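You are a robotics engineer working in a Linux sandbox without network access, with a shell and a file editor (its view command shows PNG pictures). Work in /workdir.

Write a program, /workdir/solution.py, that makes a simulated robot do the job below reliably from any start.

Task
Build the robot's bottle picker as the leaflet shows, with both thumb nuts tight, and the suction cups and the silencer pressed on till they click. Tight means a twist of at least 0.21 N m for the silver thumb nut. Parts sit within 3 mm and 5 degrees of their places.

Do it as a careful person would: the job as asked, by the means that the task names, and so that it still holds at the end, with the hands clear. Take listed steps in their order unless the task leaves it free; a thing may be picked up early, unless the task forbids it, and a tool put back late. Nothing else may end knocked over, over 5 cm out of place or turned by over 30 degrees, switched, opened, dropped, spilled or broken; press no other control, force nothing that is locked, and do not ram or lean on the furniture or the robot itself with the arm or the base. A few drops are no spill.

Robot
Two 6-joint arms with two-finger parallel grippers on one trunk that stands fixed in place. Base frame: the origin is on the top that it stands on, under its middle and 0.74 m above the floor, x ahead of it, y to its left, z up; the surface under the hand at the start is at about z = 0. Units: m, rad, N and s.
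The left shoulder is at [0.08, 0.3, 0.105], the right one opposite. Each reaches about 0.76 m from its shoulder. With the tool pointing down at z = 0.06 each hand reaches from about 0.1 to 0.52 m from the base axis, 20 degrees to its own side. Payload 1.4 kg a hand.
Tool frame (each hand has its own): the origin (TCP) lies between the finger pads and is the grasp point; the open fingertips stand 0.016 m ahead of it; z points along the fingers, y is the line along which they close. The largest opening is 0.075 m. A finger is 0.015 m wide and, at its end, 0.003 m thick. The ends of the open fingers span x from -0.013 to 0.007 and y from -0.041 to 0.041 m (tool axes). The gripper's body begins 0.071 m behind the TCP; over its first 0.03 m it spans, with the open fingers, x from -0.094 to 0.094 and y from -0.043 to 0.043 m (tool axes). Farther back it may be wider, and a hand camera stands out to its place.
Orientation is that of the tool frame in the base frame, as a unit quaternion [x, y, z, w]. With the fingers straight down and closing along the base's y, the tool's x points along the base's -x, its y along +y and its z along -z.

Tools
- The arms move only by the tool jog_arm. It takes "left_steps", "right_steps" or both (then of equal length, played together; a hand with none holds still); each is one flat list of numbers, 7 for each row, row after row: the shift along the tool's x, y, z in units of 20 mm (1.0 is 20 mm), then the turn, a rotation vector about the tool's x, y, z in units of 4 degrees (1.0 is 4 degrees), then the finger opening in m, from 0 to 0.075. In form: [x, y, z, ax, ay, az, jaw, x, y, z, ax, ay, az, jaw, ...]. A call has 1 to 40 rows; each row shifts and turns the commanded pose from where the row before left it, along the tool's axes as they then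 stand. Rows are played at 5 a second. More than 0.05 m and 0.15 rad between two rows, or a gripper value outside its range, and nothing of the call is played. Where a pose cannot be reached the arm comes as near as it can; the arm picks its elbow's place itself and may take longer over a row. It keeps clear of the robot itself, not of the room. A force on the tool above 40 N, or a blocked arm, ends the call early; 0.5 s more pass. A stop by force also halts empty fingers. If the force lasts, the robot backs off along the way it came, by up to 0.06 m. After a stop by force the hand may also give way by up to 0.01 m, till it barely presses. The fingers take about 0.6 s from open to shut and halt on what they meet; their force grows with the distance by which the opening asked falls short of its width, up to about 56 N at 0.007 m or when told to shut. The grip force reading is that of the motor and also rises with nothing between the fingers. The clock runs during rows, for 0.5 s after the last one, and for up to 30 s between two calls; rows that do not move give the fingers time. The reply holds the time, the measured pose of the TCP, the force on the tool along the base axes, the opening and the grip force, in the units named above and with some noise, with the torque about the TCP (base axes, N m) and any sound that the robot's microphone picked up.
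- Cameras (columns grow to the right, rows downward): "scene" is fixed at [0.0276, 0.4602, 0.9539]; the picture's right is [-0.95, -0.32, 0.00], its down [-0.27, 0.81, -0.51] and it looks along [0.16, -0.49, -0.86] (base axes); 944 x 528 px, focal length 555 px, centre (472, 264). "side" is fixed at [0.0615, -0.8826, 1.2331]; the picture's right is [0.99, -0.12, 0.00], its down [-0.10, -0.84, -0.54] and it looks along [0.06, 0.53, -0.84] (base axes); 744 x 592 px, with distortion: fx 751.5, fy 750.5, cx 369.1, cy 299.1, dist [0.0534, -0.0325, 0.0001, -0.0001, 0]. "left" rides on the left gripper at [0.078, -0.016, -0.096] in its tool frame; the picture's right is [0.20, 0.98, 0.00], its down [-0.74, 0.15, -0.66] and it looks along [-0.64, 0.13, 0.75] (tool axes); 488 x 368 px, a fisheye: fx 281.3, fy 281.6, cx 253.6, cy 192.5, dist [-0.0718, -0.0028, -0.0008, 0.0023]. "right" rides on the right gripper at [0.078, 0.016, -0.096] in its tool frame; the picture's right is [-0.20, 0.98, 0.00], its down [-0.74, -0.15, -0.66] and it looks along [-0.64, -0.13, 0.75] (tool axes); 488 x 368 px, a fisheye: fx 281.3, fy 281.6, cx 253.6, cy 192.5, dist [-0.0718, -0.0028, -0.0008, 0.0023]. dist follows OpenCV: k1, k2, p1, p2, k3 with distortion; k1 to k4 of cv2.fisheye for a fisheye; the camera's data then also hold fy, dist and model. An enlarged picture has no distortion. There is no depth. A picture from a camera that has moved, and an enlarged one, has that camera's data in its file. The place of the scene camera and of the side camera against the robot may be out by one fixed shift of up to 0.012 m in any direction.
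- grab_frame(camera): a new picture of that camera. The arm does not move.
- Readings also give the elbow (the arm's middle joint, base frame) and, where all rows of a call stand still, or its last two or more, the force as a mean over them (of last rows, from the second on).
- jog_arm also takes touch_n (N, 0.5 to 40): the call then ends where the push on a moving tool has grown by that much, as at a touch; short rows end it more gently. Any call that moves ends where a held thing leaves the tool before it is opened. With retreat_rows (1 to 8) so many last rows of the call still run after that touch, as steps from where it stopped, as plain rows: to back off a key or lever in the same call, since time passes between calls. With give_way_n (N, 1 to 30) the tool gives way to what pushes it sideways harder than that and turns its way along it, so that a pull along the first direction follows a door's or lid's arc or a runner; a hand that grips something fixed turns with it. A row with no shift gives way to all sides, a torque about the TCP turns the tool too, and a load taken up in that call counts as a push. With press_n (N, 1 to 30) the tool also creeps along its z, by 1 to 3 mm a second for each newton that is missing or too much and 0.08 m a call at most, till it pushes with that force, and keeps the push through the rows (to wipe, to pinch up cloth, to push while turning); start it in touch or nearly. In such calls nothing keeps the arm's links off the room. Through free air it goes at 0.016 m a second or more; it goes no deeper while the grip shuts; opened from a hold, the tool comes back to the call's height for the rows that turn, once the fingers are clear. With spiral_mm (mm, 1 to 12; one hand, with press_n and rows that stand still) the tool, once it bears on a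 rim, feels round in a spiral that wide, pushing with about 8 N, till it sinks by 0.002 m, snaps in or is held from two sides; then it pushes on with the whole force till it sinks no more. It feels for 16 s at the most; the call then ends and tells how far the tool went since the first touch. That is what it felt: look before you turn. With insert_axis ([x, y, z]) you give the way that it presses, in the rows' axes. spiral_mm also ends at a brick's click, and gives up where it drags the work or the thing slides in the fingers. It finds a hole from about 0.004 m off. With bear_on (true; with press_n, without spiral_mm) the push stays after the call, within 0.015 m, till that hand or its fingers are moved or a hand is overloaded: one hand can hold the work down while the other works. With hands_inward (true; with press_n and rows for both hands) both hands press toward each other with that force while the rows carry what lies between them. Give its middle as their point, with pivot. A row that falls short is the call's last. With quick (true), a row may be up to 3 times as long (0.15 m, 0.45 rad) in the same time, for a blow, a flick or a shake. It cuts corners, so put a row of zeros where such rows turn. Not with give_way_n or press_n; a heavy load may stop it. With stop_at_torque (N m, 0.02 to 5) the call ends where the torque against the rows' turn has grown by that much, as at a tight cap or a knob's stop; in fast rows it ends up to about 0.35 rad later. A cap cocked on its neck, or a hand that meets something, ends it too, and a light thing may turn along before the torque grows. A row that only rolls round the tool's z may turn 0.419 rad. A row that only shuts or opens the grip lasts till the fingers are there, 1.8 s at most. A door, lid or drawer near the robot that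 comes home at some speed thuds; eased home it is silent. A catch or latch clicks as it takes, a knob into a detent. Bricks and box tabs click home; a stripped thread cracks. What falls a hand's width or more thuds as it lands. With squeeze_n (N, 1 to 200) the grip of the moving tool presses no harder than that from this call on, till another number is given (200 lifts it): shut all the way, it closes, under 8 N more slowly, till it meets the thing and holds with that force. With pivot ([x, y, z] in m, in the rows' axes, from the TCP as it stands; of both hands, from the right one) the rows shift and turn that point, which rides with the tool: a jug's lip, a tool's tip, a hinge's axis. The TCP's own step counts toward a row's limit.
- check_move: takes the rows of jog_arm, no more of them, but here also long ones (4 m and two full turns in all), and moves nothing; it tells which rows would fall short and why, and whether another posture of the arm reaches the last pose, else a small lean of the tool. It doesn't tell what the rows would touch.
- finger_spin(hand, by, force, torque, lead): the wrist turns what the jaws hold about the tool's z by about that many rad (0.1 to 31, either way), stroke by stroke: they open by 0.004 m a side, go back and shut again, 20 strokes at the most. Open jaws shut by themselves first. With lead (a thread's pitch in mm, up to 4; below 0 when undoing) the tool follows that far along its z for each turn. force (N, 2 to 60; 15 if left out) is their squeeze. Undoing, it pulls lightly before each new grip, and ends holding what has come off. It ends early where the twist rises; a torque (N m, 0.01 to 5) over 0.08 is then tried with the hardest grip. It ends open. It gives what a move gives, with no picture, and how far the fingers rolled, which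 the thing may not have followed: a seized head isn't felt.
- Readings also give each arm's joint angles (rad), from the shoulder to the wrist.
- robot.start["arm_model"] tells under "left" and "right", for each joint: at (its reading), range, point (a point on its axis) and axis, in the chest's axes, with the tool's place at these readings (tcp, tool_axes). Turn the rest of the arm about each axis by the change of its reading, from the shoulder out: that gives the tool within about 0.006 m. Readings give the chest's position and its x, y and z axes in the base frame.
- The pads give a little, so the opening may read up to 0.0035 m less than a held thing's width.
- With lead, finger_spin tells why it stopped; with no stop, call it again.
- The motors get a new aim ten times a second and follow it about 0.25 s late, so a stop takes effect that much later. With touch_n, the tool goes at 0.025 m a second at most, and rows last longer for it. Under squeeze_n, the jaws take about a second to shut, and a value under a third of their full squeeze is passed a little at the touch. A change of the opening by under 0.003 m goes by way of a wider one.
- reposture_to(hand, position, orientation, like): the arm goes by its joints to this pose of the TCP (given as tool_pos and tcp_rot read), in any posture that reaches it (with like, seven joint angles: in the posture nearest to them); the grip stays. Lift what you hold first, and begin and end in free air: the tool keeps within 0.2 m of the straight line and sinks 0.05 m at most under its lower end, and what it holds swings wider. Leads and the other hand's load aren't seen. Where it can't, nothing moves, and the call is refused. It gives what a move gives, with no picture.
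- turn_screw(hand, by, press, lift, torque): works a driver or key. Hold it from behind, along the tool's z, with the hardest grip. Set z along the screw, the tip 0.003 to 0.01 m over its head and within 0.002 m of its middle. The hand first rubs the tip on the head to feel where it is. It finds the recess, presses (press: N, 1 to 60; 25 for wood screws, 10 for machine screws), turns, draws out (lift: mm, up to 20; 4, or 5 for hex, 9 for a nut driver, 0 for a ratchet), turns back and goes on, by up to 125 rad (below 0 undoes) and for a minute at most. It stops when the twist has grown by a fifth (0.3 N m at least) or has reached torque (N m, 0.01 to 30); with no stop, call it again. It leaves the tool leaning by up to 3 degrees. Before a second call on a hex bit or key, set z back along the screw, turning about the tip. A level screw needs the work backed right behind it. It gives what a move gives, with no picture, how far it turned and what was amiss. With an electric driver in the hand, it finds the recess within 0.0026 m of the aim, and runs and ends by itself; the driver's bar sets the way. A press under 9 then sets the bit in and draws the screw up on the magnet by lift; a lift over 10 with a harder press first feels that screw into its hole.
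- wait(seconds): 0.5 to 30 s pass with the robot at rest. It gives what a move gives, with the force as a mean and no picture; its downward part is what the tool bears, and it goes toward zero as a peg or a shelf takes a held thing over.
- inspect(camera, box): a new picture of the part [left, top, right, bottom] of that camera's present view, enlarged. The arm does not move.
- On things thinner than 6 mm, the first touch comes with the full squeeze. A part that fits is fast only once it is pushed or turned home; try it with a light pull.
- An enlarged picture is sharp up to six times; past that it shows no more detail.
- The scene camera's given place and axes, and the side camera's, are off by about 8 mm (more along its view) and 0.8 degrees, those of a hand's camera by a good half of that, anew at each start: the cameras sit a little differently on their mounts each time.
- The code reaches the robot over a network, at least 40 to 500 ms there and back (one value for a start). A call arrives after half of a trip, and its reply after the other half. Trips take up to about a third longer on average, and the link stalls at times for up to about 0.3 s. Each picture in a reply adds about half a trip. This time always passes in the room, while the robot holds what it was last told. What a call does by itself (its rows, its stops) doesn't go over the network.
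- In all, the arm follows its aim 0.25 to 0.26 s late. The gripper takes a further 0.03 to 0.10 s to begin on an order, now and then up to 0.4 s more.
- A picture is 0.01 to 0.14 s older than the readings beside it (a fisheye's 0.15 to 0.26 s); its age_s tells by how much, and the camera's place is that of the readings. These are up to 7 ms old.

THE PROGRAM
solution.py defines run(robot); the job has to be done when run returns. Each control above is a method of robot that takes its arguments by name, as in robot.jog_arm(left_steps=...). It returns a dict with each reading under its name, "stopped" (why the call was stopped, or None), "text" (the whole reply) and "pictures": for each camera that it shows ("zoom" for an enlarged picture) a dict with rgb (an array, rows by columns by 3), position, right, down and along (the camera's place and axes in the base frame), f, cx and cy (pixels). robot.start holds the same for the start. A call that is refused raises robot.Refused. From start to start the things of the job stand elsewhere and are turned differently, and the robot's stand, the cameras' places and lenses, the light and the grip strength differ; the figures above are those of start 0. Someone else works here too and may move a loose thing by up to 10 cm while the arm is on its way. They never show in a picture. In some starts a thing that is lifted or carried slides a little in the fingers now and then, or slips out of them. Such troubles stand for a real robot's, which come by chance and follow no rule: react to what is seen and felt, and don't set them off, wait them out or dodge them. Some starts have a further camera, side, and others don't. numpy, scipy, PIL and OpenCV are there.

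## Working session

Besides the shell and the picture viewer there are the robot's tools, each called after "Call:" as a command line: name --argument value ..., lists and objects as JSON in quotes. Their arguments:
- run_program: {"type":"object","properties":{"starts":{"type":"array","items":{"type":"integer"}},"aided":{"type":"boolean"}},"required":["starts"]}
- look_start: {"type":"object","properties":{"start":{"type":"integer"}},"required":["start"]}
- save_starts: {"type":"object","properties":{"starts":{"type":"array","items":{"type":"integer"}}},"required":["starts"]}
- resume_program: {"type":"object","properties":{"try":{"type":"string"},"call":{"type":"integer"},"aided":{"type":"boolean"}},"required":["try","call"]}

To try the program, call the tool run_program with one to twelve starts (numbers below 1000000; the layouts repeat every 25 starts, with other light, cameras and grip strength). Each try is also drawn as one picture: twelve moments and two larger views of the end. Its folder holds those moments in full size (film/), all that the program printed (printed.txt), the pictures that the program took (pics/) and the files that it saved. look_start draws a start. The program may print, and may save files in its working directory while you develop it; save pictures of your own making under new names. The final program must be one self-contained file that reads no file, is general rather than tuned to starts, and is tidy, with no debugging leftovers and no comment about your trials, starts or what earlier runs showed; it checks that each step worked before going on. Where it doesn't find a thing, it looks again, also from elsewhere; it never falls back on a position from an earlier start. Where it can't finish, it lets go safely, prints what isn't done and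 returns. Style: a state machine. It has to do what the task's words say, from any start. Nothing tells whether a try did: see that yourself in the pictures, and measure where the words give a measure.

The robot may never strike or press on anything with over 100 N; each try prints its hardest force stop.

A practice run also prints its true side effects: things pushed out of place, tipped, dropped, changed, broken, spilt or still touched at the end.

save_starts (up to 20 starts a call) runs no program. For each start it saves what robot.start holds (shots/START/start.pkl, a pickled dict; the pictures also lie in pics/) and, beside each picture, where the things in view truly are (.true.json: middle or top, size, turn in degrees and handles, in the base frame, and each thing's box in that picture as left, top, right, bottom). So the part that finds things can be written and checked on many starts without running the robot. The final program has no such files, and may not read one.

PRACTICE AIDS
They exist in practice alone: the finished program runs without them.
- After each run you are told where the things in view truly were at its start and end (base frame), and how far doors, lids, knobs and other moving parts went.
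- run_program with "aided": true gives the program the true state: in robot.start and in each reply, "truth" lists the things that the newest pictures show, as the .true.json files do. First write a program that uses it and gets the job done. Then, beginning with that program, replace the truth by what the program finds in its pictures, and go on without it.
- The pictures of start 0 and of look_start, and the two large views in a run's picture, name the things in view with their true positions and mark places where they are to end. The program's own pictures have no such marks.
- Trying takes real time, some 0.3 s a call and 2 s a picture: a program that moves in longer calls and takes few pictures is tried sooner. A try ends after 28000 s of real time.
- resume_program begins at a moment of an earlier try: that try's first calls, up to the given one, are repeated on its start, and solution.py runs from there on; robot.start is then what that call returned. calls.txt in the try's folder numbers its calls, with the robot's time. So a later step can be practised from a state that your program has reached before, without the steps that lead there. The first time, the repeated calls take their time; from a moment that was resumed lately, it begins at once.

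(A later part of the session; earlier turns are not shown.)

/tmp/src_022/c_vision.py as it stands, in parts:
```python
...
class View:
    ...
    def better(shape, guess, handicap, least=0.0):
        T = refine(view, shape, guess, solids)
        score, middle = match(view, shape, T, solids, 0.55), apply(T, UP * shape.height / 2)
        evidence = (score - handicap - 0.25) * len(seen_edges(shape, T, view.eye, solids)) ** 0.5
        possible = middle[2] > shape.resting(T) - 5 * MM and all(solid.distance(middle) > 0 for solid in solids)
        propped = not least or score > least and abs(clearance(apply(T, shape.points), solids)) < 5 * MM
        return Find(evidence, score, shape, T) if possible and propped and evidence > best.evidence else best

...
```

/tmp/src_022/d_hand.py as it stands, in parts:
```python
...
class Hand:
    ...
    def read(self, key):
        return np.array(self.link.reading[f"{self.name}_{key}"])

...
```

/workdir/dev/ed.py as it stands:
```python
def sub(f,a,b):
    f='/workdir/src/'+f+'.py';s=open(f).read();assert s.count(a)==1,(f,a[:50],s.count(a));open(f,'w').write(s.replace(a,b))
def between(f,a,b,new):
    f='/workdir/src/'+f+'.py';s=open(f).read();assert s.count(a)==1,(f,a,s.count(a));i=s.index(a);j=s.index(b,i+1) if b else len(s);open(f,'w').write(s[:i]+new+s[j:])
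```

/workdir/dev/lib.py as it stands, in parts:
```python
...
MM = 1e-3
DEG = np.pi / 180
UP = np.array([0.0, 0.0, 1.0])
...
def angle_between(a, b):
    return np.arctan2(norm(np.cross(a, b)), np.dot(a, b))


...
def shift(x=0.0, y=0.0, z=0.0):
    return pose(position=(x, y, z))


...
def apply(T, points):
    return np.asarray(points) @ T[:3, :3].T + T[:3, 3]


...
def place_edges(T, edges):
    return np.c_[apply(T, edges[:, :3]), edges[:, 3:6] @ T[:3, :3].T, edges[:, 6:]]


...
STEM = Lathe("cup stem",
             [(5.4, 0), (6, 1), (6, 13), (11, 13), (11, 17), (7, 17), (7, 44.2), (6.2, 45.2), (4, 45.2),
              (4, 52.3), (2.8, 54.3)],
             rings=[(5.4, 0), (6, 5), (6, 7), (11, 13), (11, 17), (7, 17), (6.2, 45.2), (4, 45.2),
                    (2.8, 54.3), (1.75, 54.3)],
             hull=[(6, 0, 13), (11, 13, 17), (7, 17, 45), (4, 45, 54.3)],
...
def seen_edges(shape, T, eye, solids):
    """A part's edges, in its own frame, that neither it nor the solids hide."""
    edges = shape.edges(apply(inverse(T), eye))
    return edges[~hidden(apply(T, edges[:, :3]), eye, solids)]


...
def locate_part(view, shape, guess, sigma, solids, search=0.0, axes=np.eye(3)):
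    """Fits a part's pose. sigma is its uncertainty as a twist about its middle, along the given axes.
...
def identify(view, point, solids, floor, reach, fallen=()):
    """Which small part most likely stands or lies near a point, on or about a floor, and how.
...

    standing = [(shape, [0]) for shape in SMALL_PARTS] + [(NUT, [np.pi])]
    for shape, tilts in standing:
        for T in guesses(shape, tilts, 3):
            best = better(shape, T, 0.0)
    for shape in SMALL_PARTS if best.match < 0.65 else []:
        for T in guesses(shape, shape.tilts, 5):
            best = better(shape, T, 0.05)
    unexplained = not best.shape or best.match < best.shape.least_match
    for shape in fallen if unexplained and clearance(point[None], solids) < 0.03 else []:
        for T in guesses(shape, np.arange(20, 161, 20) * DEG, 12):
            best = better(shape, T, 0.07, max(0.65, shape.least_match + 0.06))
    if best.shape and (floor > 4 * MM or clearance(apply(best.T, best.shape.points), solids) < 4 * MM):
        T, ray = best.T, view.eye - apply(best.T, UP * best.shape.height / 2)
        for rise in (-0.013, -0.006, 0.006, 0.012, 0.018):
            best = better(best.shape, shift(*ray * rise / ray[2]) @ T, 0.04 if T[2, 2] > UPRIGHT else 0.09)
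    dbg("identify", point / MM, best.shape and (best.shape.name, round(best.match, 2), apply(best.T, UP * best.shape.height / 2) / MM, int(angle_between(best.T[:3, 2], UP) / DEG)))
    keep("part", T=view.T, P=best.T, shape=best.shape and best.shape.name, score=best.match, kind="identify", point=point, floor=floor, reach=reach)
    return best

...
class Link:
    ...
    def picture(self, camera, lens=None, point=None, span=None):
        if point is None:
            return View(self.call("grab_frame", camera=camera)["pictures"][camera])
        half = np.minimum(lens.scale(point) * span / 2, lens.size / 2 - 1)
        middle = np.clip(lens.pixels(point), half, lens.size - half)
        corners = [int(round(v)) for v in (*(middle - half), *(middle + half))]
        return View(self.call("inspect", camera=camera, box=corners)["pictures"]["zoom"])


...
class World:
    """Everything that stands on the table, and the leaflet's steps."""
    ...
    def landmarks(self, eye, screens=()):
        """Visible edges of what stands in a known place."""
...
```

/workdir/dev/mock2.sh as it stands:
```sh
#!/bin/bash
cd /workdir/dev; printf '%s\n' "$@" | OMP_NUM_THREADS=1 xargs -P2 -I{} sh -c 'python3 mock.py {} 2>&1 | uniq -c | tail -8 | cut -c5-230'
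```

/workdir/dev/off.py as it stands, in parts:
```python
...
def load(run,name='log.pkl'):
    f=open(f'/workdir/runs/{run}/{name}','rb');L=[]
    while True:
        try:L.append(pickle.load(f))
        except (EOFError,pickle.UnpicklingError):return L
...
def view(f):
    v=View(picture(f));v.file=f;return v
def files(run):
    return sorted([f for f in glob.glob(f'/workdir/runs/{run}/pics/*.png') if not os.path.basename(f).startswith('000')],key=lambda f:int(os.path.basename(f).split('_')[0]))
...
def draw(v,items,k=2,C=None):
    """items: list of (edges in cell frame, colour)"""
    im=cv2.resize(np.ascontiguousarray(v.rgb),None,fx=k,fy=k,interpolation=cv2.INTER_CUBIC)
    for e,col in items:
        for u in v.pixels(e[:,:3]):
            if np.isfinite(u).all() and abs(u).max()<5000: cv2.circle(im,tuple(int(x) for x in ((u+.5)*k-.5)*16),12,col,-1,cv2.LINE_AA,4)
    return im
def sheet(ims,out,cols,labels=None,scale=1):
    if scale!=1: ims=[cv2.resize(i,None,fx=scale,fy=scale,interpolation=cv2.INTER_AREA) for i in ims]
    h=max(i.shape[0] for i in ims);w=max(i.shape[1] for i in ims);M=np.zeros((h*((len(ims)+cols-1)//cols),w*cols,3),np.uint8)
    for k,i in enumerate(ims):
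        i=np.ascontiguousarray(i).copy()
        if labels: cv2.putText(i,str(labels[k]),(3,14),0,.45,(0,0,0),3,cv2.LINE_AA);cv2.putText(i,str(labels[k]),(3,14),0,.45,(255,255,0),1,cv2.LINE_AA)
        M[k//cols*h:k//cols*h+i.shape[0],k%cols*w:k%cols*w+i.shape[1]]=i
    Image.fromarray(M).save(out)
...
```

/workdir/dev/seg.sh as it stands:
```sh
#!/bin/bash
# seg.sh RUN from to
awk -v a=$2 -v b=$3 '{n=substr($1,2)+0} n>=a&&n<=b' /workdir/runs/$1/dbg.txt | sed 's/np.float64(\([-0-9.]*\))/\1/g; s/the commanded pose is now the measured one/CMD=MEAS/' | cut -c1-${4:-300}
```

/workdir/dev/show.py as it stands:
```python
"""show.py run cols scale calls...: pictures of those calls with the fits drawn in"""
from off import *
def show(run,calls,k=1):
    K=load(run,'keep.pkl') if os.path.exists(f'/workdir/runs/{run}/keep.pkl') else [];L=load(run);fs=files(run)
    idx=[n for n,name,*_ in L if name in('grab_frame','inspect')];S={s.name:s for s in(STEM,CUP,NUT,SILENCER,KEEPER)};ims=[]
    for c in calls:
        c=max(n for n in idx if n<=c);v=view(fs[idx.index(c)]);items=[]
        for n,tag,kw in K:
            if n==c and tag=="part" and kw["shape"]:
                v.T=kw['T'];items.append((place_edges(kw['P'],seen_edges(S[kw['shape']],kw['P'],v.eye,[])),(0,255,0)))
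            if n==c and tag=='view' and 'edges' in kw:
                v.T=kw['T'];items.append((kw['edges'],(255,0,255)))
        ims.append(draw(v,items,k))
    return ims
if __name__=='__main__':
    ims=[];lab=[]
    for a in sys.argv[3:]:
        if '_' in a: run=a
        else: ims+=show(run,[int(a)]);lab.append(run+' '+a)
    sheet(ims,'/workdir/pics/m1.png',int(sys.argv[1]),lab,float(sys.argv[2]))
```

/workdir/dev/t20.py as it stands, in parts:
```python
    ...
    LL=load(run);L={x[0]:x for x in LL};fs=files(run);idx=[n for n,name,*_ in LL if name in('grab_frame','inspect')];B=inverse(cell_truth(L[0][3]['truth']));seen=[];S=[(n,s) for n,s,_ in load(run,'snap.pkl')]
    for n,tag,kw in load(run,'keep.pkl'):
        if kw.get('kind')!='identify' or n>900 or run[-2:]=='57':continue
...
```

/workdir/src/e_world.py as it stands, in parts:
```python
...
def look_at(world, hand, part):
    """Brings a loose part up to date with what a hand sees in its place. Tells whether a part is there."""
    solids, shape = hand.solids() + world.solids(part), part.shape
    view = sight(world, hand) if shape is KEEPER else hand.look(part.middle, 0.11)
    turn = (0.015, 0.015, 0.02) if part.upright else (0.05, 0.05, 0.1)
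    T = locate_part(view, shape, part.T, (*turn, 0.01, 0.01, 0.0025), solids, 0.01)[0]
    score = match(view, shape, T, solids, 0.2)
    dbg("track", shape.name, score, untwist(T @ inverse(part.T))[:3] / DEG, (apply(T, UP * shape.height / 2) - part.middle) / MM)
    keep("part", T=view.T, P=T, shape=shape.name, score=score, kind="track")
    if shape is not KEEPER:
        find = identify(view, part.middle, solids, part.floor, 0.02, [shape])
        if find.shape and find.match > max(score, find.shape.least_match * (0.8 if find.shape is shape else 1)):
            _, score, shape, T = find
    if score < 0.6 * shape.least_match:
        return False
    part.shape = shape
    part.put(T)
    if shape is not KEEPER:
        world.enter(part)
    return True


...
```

```bash
cd /workdir; grep -E "identify|parts|TROUB|STATE search|grasp" runs/022_start23/dbg.txt | cut -c1-170 | sed -n 1,62p; dev/seg.sh 022_start18 360 380 140 | grep -v ">>"; dev/seg.sh 022_start12 241 246 260
```

```text
[34] STATE search right 64.8
[37] identify [  85.93 -212.15   14.  ] ('suction cup', 0.91, array([  84.08, -208.82,   12.59]), 0)
[38] identify [  89.66 -128.92   14.  ] ('thumb nut', 0.69, array([ 101.35, -124.84,    8.42]), 0)
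[39] identify [-210.28   22.59   14.  ] ('cup stem', 0.73, array([-214.92,   29.79,   26.44]), 0)
[40] identify [ -22.2  -255.22   14.  ] ('suction cup', 0.92, array([ -34.69, -266.73,   12.03]), 0)
[41] identify [108.22 -37.05  14.  ] ('suction cup', 0.87, array([112.01, -28.42,  12.58]), 0)
[44] identify [-227.2 -188.8   14. ] ('suction cup', 0.89, array([-239.74, -186.56,   12.58]), 0)
[47] identify [   1.11 -335.29   14.  ] ('suction cup', 0.9, array([   0.19, -336.26,   12.04]), 0)
[48] identify [  23.74 -198.05   14.  ] ('thumb nut', 0.38, array([  25.56, -178.3 ,   11.28]), 40)
[49] identify [-138.93 -348.22   14.  ] ('suction cup', 0.89, array([-170.21, -345.91,   12.02]), 0)
[53] identify [-188.84  288.13   14.  ] ('silencer', 0.87, array([-186.27,  280.89,   28.51]), 0)
[54] identify [102.34 201.38  14.  ] ('cup stem', 0.7, array([108.35, 206.36,  27.72]), 0)
[57] identify [180.68 378.83  14.  ] ('cup stem', 0.77, array([176.57, 380.56,  27.86]), 0)
[58] identify [  0.99 214.04  14.  ] ('cup stem', 0.6, array([ -3.97, 206.66,  20.88]), 67)
[59] identify [-92.32 202.41  14.  ] ('cup stem', 0.44, array([-82.68, 182.55,  16.49]), 65)
[62] identify [-181.51  442.2    14.  ] ('thumb nut', 0.81, array([-187.79,  448.4 ,    9.85]), 0)
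[63] identify [-157.72  387.5    14.  ] ('cup stem', 0.65, array([-173.67,  395.59,    8.83]), 98)
[64] identify [101.32 426.99  14.  ] ('cup stem', 0.84, array([ 99.79, 422.59,  28.55]), 0)
[64] parts [(' cup', [84, -208, 12]), (' nut', [101, -124, 8]), ('stem', [-214, 29, 26]), (' cup', [-34, -266, 12]), (' cup', [112, -28, 12]), (' cup', [-239, -186, 12]),
[66] grasp left 0.78 [ 99.79 422.59  28.55] [ 0.73  0.75 -0.45 -0.34  0.02  1.57]
[68] identify [ 99.79 422.59  28.55] ('cup stem', 0.82, array([ 99.45, 422.15,  28.63]), 0)
[84] grasp left 0.7 [108.35 206.36  27.72] [ 0.24  0.53 -0.08 -0.48  0.01  1.01]
[86] identify [108.35 206.36  27.72] ('cup stem', 0.8, array([107.94, 205.65,  28.06]), 0)
[102] grasp left 0.89 [-214.92   29.79   26.44] [-0.9  -0.42  0.92 -0.54 -0.    0.84]
[104] identify [-214.92   29.79   26.44] ('cup stem', 0.87, array([-213.98,   28.16,   27.76]), 0)
[118] grasp left 1.8 [176.57 380.56  27.86] [ 0.64  0.89 -0.62 -0.34 -0.24  1.66]
[120] identify [176.57 380.56  27.86] ('cup stem', 0.86, array([176.11, 379.05,  27.98]), 0)
[134] grasp left 10.13 [ -3.97 206.66  20.88] [ 0.12 -0.01  0.65 -0.79  0.43  1.23]
[136] identify [ -3.97 206.66  20.88] None
[141] TROUBLE the left hand did not get the cup stem
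[143] grasp left 10.51 [ -1.36 214.92  22.17] [ 0.09 -0.15  0.85 -1.11  0.5   0.8 ]
[146] identify [ -1.36 214.92  22.17] ('thumb nut', 0.28, array([  6.78, 234.1 ,  16.96]), 0)
[149] TROUBLE the fingers met something on their way down to the cup stem
[151] grasp left 3.28 [-173.67  395.59    8.83] [ 1.3   0.1   0.57 -0.71  0.02  0.99]
[154] identify [-173.67  395.59    8.83] ('cup stem', 0.63, array([-171.81,  396.14,   10.2 ]), 98)
[183] grasp left 6.45 [ -2.82 213.37  21.14] [ 0.51  0.34  0.34 -0.53 -0.19  0.82]
[186] identify [ -2.82 213.37  21.14] ('cup stem', 0.86, array([-10.27, 207.2 ,  28.49]), 0)
[186] grasp left 2.8 [-10.27 207.2   28.49] [ 0.36  0.08  0.52 -0.62  0.01  1.15]
[189] identify [-10.27 207.2   28.49] ('cup stem', 0.66, array([-10.04, 207.26,  27.58]), 0)
[200] grasp left 1.86 [-105.    0.   16.] [-0.88  0.02  0.63 -0.68  0.   -0.75]
[216] grasp left 1.15 [-187.79  448.4     9.85] [ 1.3   0.36  0.23 -0.62  0.02 -0.05]
[218] identify [-187.79  448.4     9.85] ('thumb nut', 0.68, array([-187.11,  450.  ,    8.96]), 0)
[292] grasp right 1.62 [ 101.35 -124.84    8.42] [ 0.65  0.86 -0.58 -0.34 -0.02 -1.97]
[295] identify [ 101.35 -124.84    8.42] ('thumb nut', 0.82, array([ 101.13, -126.18,    8.13]), 0)
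[361] grasp left 0.68 [-186.27  280.89   28.51] [ 0.79 -0.31  0.85 -0.56  0.02 -0.85]
[364] identify [-186.27  280.89   28.51] ('silencer', 0.78, array([-186.1 ,  283.28,   26.95]), 0)
[375] grasp right 0.47 [-170.21 -345.91   12.02] [ 0.6  -0.35  0.94 -0.63 -0.02 -0.88]
[378] identify [-170.21 -345.91   12.02] ('suction cup', 0.93, array([-167.01, -347.67,   13.48]), 0)
[389] grasp right 0.96 [   0.19 -336.26   12.04] [ 0.42  0.09  0.55 -0.84 -0.23 -0.94]
[391] identify [   0.19 -336.26   12.04] ('suction cup', 0.9, array([   2.27, -339.01,   13.11]), 0)
[404] grasp left 0.45 [ -34.69 -266.73   12.03] [-1.15  0.85 -0.57 -0.32 -0.   -1.78]
[408] identify [ -34.69 -266.73   12.03] ('suction cup', 0.87, array([ -36.39, -266.39,   11.81]), 0)
[418] grasp left 0.98 [112.01 -28.42  12.58] [-0.5   0.79 -0.45 -0.37  0.   -0.6 ]
[420] identify [112.01 -28.42  12.58] ('suction cup', 0.91, array([111.  , -30.19,  12.36]), 0)
[434] grasp left 0.92 [-239.74 -186.56   12.58] [-1.47  0.47  0.04 -0.56 -0.    0.1 ]
[436] identify [-239.74 -186.56   12.58] ('suction cup', 0.75, array([-238.12, -187.83,   12.67]), 0)
[448] grasp right 1.6 [  84.08 -208.82   12.59] [ 0.56  0.46  0.09 -0.92  0.28  0.68]
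[451] identify [  84.08 -208.82   12.59] ('suction cup', 0.89, array([  81.1 , -208.82,   13.02]), 0)
[360] sight left 201 0.86 [-1.7   1.4  -1.    0.05 -0.29  0.18]
[360] check suction cup at y = 125 mm 0.87 [ 9.4   0.54 -0.   -0.03  1.1  -1.01]
[360] STATE choose left 766.1
[363] grasp left 0.28 [ -95.37 -262.52   12.49] [-1.04  0.57 -0.08 -0.47  0.   -0.04]
[363] STATE fetch left 766.1
[365] track suction cup 0.91 [-0.34  0.27 -0.  ] [ 0.64 -1.22 -0.09]
[365] identify [ -95.37 -262.52   12.49] ('suction cup', 0.91, array([ -94.73, -263.74,   12.4 ]), 0)
[367] feel [-0.56 -0.43 -0.14] [-0.7  0.4  0.8]
[368] shut 38.5 [-0.1 -0.4  0.6]
[368] STATE choose left 780.0
[368] STATE align left 780.0
[370] sight left 246 0.83 [ 2.42  4.82 -1.36 -0.63  0.66 -0.65]
[370] hold suction cup [0.85 0.82] 0.85 [ 0.21 -1.71  0.03 -0.45  0.42 -0.93]
[371] settle [-0.15  0.17  1.57] 0.86
[372] settle [ 0.06  0.1  -1.39] 0.74
[373] settle [ 0.16 -0.32 -1.11] 0.67
[374] settle [ 0.54 -0.02 -0.29] 0.63
[374] STATE seat left 790.2
[375] feel [ 0.18 -0.02  9.22] [-1.  -0.6 -0.6]
[376] feel [-0.12  0.89  9.21] [-0.8  0.1 -0.8]
[378] settle [ 0.11  0.54 -0.07] 0.57
[379] feel [-1.34  0.73  9.11] [-0.1 -0.2 -0.1]
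[380] feel [-1.24  1.14  8.91] [-0.8 -0.5 -0.8]
[241]    >> jog_arm {} ["left hand out of reach, approached as far as the arm can: row 1 (row 1: the arm would meet the robot's body; short by 0.003 m and 0.0 rad)"]
[243]    >> jog_arm {'touch_n': 6} ["left hand out of reach, approached as far as the arm can: row 2 (row 2: the arm would meet the robot's body; short by 0.003 m and 0.0 rad)"]
[244] feel [ 2.23 -0.86 17.59] [0.1 0.1 0.5]
[245]    >> jog_arm {'touch_n': 6} ["left hand out of reach, approached as far as the arm can: row 1 (row 1: the arm would meet the robot's body; short by 0.004 m and 0.0 rad)"]
[246] feel [ 2.12 -0.84 17.59] [ 0.4 -0.3  0.6]
[246] TROUBLE the fingers met something on their way down to the thumb nut
[246] STATE recover left 487.0
```

```bash
cd /workdir/dev; python3 show.py 3 0.7 022_start23 58 136 146 186 022_start18 370 405
```

```text
(no output)
```

View /workdir/pics/m1.png

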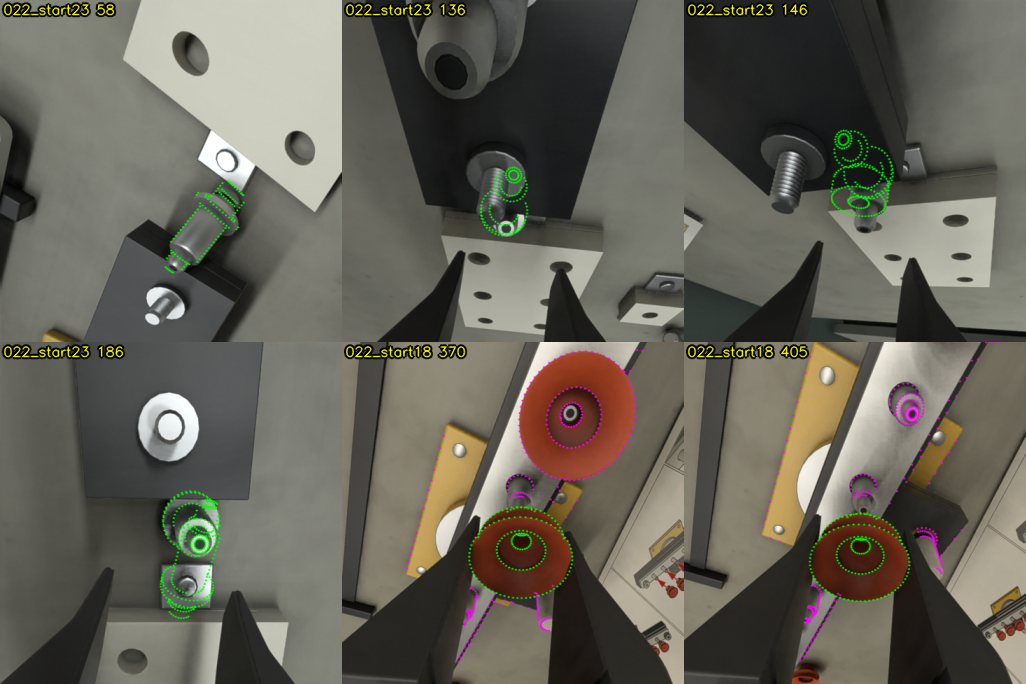

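```bash
cd /workdir; python3 dev/build.py lib; cat > /tmp/w.py <<'E'
import sys; sys.path.insert(0,'/workdir/dev')
from off import *
import lib
run='022_start23';K=load(run,'keep.pkl');L=load(run);fs=files(run);idx=[n for n,name,*_ in L if name in('grab_frame','inspect')]
kw=[kw for n,tag,kw in K if n==58 and tag=='part'][0]
v=view(fs[idx.index(58)]);v.T=kw['T'];print(v.eye/MM)
solids=World().solids()
om=lib.match
def m(view,shape,T,solids,visible=.3):
    s=om(view,shape,T,solids,visible)
    if shape is STEM: print(round(s,2),(apply(T,UP*shape.height/2)/MM).round(1),int(angle_between(T[:3,2],UP)/DEG),len(seen_edges(shape,T,view.eye,solids)))
    return s
lib.match=m
f=lib.identify(v,kw['point'],solids,kw['floor'],kw['reach'],[STEM])
T=locate_part(v,STEM,shift(-.010,.2072,0),(0.02,0.02,1e-4,.02,.02,.002),solids,0.01)[0];m(v,STEM,T,solids)
sheet([draw(v,[(place_edges(T,seen_edges(STEM,T,v.eye,solids)),(0,255,0)),(World().landmarks(v.eye),(255,0,255))],2)[300:800,300:800]],'/workdir/pics/m1.png',1)
E
python3 /tmp/w.py; for r in runs/022_start* runs/020_start* runs/016_start*; do awk -v r=$(basename $r) '/ STATE /{st=$3} / track /{ t=$0; split($0,a," "); nm=a[3]; sc=(nm=="silencer")?a[4]:a[5]; id=0} / identify /{ if (st=="fetch") { if (match($0,/, 0\.[0-9]+, array/)) id=substr($0,RSTART+2,4)+0; best=(id>sc)?id:sc; pend=1 } } / shut |TROUBLE|STATE choose/{ if (pend && best<0.55) print r, nm, sc, id, $0; pend=0}' $r/dbg.txt; done | cut -c1-130
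```

```text
[ 26.75 332.93 252.67]
0.3 [ -2.  211.3  26.1] 1 144
0.28 [ -3.2 208.   26.9] 1 144
0.23 [ -1.4 225.2  27.5] 0 143
0.6 [ -4.  206.7  20.9] 67 97
0.59 [ -3.1 208.8  26.7] 64 99
0.0 [ -5.3 194.9   9.1] 91 77
0.36 [-11.1 205.3  13.2] 73 98
0.6 [ -4.  206.7  20.9] 67 97
0.53 [ -4.5 202.   10.1] 69 97
0.58 [ -3.8 207.   22.1] 69 98
0.5 [ -2.8 210.   28.9] 69 109
0.54 [ -2.2 213.   36.2] 68 120
0.44 [ -1.5 216.5  45.1] 64 115
0.33 [ -2.2 213.7  27.1] 1 143
022_start15 thumb 0.52 0.5 [277] shut 26.0 [-0.4  1.4  0.7]
022_start16 cup 0.54 0.54 [168] shut 20.5 [0.3 0.1 1. ]
022_start20 cup 0.04 0 [216] TROUBLE the cup stem is not where it was
022_start20 cup 0.52 0.53 [228] shut 12.5 [0.9 0.1 0.9]
022_start21 thumb 0.48 0.4 [259] shut 26.8 [ 0.6 -0.1  3.2]
022_start23 cup 0.41 0 [140] shut 0.2 [-0.1  0.9 -0.5]
022_start23 cup 0.32 0.28 [149] TROUBLE the fingers met something on their way down to the cup stem
020_start51 cup 0.54 0.54 [503] shut 20.5 [ 0.8  1.6 -0.2]
020_start53 cup 0.53 0.53 [174] shut 20.3 [ 0.8 -0.5  1.2]
020_start53 cup 0.04 0.41 [259] TROUBLE the cup stem is not where it was
020_start56 suction 0.0 0 [703] TROUBLE the suction cup is not where it was
020_start57 cup 0.32 0.45 [210] STATE choose left 430.2
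020_start57 cup 0.19 0.45 [214] TROUBLE the cup stem is not where it was
020_start58 cup 0.5 0.4 [191] shut 20.5 [-0.4 -0.1  0.7]
020_start58 cup 0.54 0.54 [333] shut 19.7 [-0.5  0.4 -0.3]
020_start58 cup 0.1 0 [381] TROUBLE the cup stem is not where it was
020_start58 thumb 0.49 0.52 [757] shut 26.3 [ 1.  -1.5  0.7]
020_start58 thumb 0.54 0.42 [1771] shut 26.9 [ 0.2 -1.1  3.4]
020_start60 cup 0.15 0 [151] TROUBLE the cup stem is not where it was
020_start60 cup 0.51 0.54 [212] shut 20.1 [ 0.6 -0.3  2.4]
020_start61 thumb 0.51 0.51 [274] shut 26.6 [0.  0.  2.1]
016_start27 thumb 0.31 0.5 [238] shut 26.6 [0.2 1.3 1.2]
016_start3 cup 0.53 0.53 [142] shut 12.5 [-0.8 -0.6  0.7]
016_start30 thumb 0.5 0.5 [250] shut 26.8 [-0.3  2.4  0.4]
016_start34 cup 0.41 0.46 [185] shut 20.3 [ 0.1 -0.3  0.3]
016_start35 cup 0.48 0.45 [148] shut 20.6 [ 2.1 -0.3  0.5]
016_start9 cup 0.43 0.43 [174] shut 20.5 [-0.8  0.1  0.6]
```

View /workdir/pics/m1.png

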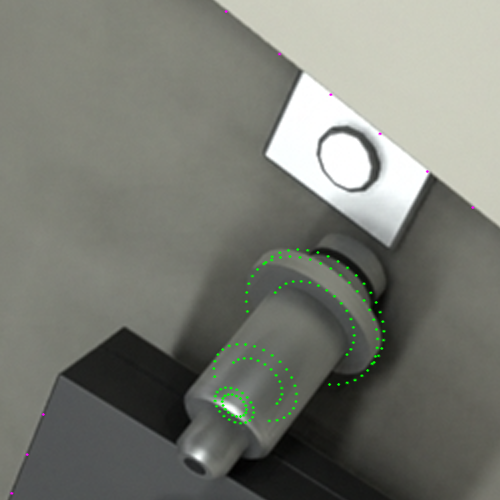

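```bash
cd /workdir; cat > /tmp/e.py <<'E'
exec(open('/workdir/dev/ed.py').read())
sub('c_vision','''    unexplained = not best.shape or best.match < best.shape.least_match
    for shape in fallen if unexplained and''','''    doubtful = not best.shape or best.match < max(best.shape.least_match, 0.65)
    for shape in fallen if doubtful and''')
E
python3 /tmp/e.py; python3 dev/build.py lib; python3 /tmp/w.py | tail -22; cat dev/idev.py
```

```text
0.59 [ -3.1 208.8  26.7] 64 99
0.0 [ -5.3 194.9   9.1] 91 77
0.36 [-11.1 205.3  13.2] 73 98
0.6 [ -4.  206.7  20.9] 67 97
0.64 [ -3.7 206.6  20.7] 68 99
0.67 [ -3.3 209.1  24.9] 39 148
0.59 [ -3.5 207.7  24.4] 61 106
0.46 [ -2.7 211.   30.2] 21 210
0.67 [ -3.3 209.   24.7] 39 148
0.61 [ -3.7 207.3  23.6] 61 104
0.46 [ -2.6 211.1  30.4] 21 214
0.47 [ -2.  220.   26.4] 161 116
0.67 [ -3.3 209.   24.7] 39 143
0.35 [ -7.1 235.   21.5] 136 118
0.52 [ -0.4 222.3  34.1] 158 115
0.37 [ -3.3 242.7  20.2] 153 118
0.75 [ -3.  209.6  27.1] 28 188
0.67 [ -3.3 209.   24.7] 39 148
0.67 [ -3.3 209.   24.7] 39 148
0.45 [ -2.2 217.6  34.9] 41 160
0.42 [ -2.3 211.6  35.6] 41 158
0.33 [ -2.2 213.7  27.1] 1 143
"""idev.py runs...: replays identify on logged pictures, against the truth"""
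from replay import *
import lib
N=collections.Counter();tt=0
for run in [os.path.basename(r) for a in sys.argv[1:] for r in sorted(glob.glob('/workdir/runs/'+a+('*' if '_' not in a else '')))]:
    LL=load(run);L={x[0]:x for x in LL};fs=files(run);idx=[n for n,name,*_ in LL if name in('grab_frame','inspect')];S=[(n,s) for n,s,_ in load(run,'snap.pkl')];B=inverse(cell_truth(L[0][3]['truth']));last=None;seen=[]
    for n,tag,kw in load(run,'keep.pkl'):
        if kw.get('kind')!='identify' or n>900:continue
        n0,s=[x for x in S if x[0]<n][-1];SHP={x.name:x for x in SMALL_PARTS};osh=SHP.get(kw['shape'])
        if osh and osh is not NUT and kw['score']>.7:continue
        if sum(norm(kw['point']-p)<.012 for p in seen)>2:continue
        seen.append(kw['point'])
        if last!=(n0,s):j=job_at(run,n0,s);last=n0,s
        j.link.reading=[d for k,_,_,d,*_ in LL if k<=n and 'left_tool_pos' in d][-1]
        h=[h for h in j.hands if h.name==L[n][2]['camera']][0];v=view(fs[idx.index(n)]);v.T=kw['T'];h.trim=np.eye(4);h.trim=v.T@inverse(h.T@h.model.mount)
        j.world.parts=[p for p in j.world.parts if not(s=="search" and j.searches==2 and p in j.world.loose(SMALL_PARTS))];so=j.world.solids(j.plan.part if s=="fetch" else None)+h.solids();t=time.time()
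        f=identify(v,kw['point'],so,kw['floor'],kw['reach'],[j.plan.part.shape] if s=='fetch' else j.world.missing());tt+=time.time()-t
        def verdict(sh,m,P):
            if not sh or m<sh.least_match:
                return 'miss' if any(t['name'] in NM and 'keeper' not in t['name'] and norm((apply(B,t['centre'])-kw['point'])[:2])<.025 and t['centre'][2]<.05 for t in L[n][3]['truth']) else 'none'
            e=min(((norm(apply(B,t['centre'])-apply(P,UP*sh.height/2)),abs(angle_between(P[:3,2],UP)/DEG-t['tilt'])) for t in L[n][3]['truth'] if NM.get(t['name'])==sh.name),default=(9,0))
            return 'right' if e[0]<.013 and e[1]<15 else 'WRONGPOSE' if e[0]<.025 else 'FALSE'
        a,b=verdict(osh,kw['score'],kw['P']),verdict(f.shape,f.match,f.T);N[a,b]+=1
        if a!=b or b.isupper():print(run[4:],n,s,a,kw['shape'],'%.2f'%kw['score'],'->',b,f.shape and (f.shape.name,'%.2f'%f.match,(apply(f.T,UP*f.shape.height/2)*1e3).round(),round(angle_between(f.T[:3,2],UP)/DEG)),flush=True)
print(dict(N),'%.1f s each'%(tt/sum(N.values())))
```

```bash
cd /workdir/dev; (timeout 560 python3 idev.py 020 > /tmp/i1.txt 2>&1 &) ; timeout 560 python3 idev.py 016 > /tmp/i2.txt 2>&1; sleep 5; cat /tmp/i2.txt | cut -c1-170; cat /tmp/i1.txt | cut -c1-170
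```

```text
start25 54 search none thumb nut 0.32 -> FALSE ('thumb nut', '0.67', array([  25., -177.,   14.]), 84)
start3 71 search none None 0.00 -> right ('suction cup', '0.91', array([ 109., -501.,   12.]), 0)
start34 182 fetch miss cup stem 0.46 -> right ('cup stem', '0.69', array([-121.,  388.,    9.]), 99)
start35 45 search none None 0.00 -> right ('suction cup', '0.92', array([ -14., -422.,   12.]), 0)
start35 144 fetch miss cup stem 0.45 -> right ('cup stem', '0.62', array([-41., 454.,  10.]), 98)
start9 171 fetch miss cup stem 0.43 -> right ('cup stem', '0.61', array([-120.,  387.,   10.]), 99)
{('right', 'right'): 78, ('none', 'FALSE'): 1, ('none', 'none'): 5, ('miss', 'miss'): 4, ('none', 'right'): 2, ('miss', 'right'): 3} 1.6 s each
```

```bash
cd /workdir/dev; python3 show.py 2 0.8 016_start25 54 022_start23 48; sleep 100; cat /tmp/i1.txt | cut -c1-170
```

```text
start51 54 search none cup stem 0.46 -> FALSE ('cup stem', '0.54', array([-206., -444.,   15.]), 68)
start51 426 search miss silencer 0.27 -> right ('cup stem', '0.69', array([ 64., 104.,   9.]), 99)
start51 441 search miss silencer 0.40 -> right ('cup stem', '0.68', array([ 63., 104.,   7.]), 98)
```

View /workdir/pics/m1.png

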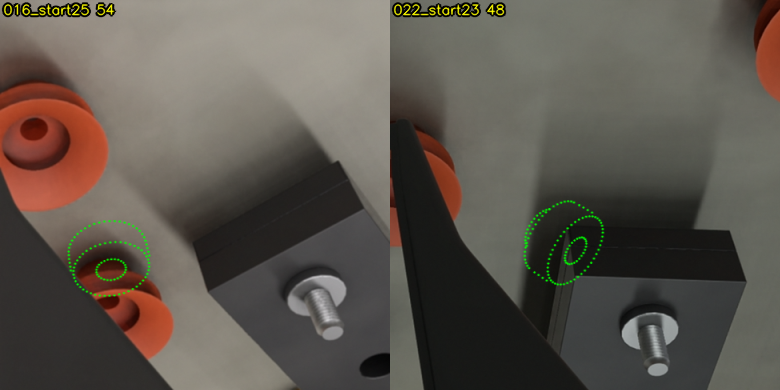

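```bash
cd /workdir/dev; python3 show.py 2 0.8 020_start51 54; cat /tmp/i1.txt | cut -c1-170; pgrep -fa idev
```

```text
start51 54 search none cup stem 0.46 -> FALSE ('cup stem', '0.54', array([-206., -444.,   15.]), 68)
start51 426 search miss silencer 0.27 -> right ('cup stem', '0.69', array([ 64., 104.,   9.]), 99)
start51 441 search miss silencer 0.40 -> right ('cup stem', '0.68', array([ 63., 104.,   7.]), 98)
10015 timeout 560 python3 idev.py 020
```

View /workdir/pics/m1.png

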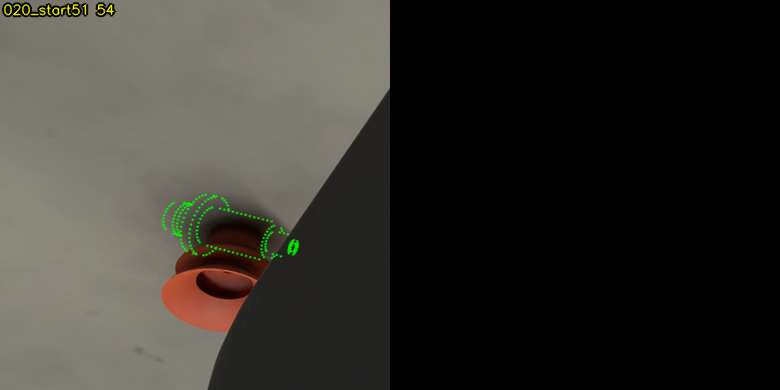

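```bash
cd /workdir; pkill -f idev.py; cat > /tmp/e.py <<'E'
exec(open('/workdir/dev/ed.py').read())
sub('c_vision','better(shape, T, 0.07, max(0.65, shape.least_match + 0.06))','better(shape, T, 0.07, 0.66 if shape.height > 0.04 else 0.74)')
sub('e_world','if score < 0.6 * shape.least_match:','if score < 0.72 * shape.least_match:')
E
python3 /tmp/e.py; python3 dev/build.py lib; cat exp/drops.py; timeout 500 dev/mock2.sh 0 3 2>&1 | tail -8 | cut -c1-200; python3 dev/build.py dev
```

```text
_P={'keeper':1.0,'small':0.3}
_rng=[];_co=close_on;_play=Hand.play;_due={}
def close_on(hand,part,P,grip):
    _co(hand,part,P,grip)
    if not _rng:_rng.append(np.random.default_rng(int(abs(hand.T[0,3])*1e7)))
    r=_rng[0];_due.clear()
    if part.middle[2]<.05 and r.random()<(_P['keeper'] if part.shape is KEEPER else _P['small']):
        _due[hand.name]=r.uniform(.4,1.1) if part.shape is KEEPER else r.uniform(.3,1.05)
        if part.shape is KEEPER:_P['keeper']=0
def _p(self,aims,options):
    if self.held and self.name in _due and len(aims)>6:
        f=_due.pop(self.name);k=min(len(aims)-1,max(2,int(f*len(aims))));a=(aims+aims[-1:]*2)[:k+3]
        rows=self.rows(a,0)[self.name+'_steps'];rows[-1]=rows[-8]=min(.075,self.opening+.014)
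        self.link.call('jog_arm',**{self.name+'_steps':rows+[0,0,0,0,0,0,rows[-1]]*2+[0.]*21});self.aim=a[-1]
        dbg('FORCED DROP',self.held.shape.name,f,self.T[:3,3]/MM);return 'the held thing left the tool'
    return _play(self,aims,options)
Hand.play=_p
  1 0 calls 152 t 412 cpu 21 {} ['tem15', 'cer15']
  1 3 calls 159 t 425 cpu 26 {'hand_over': 1} ['tem39', 'cer35', 'cup15', 'cup15']
```

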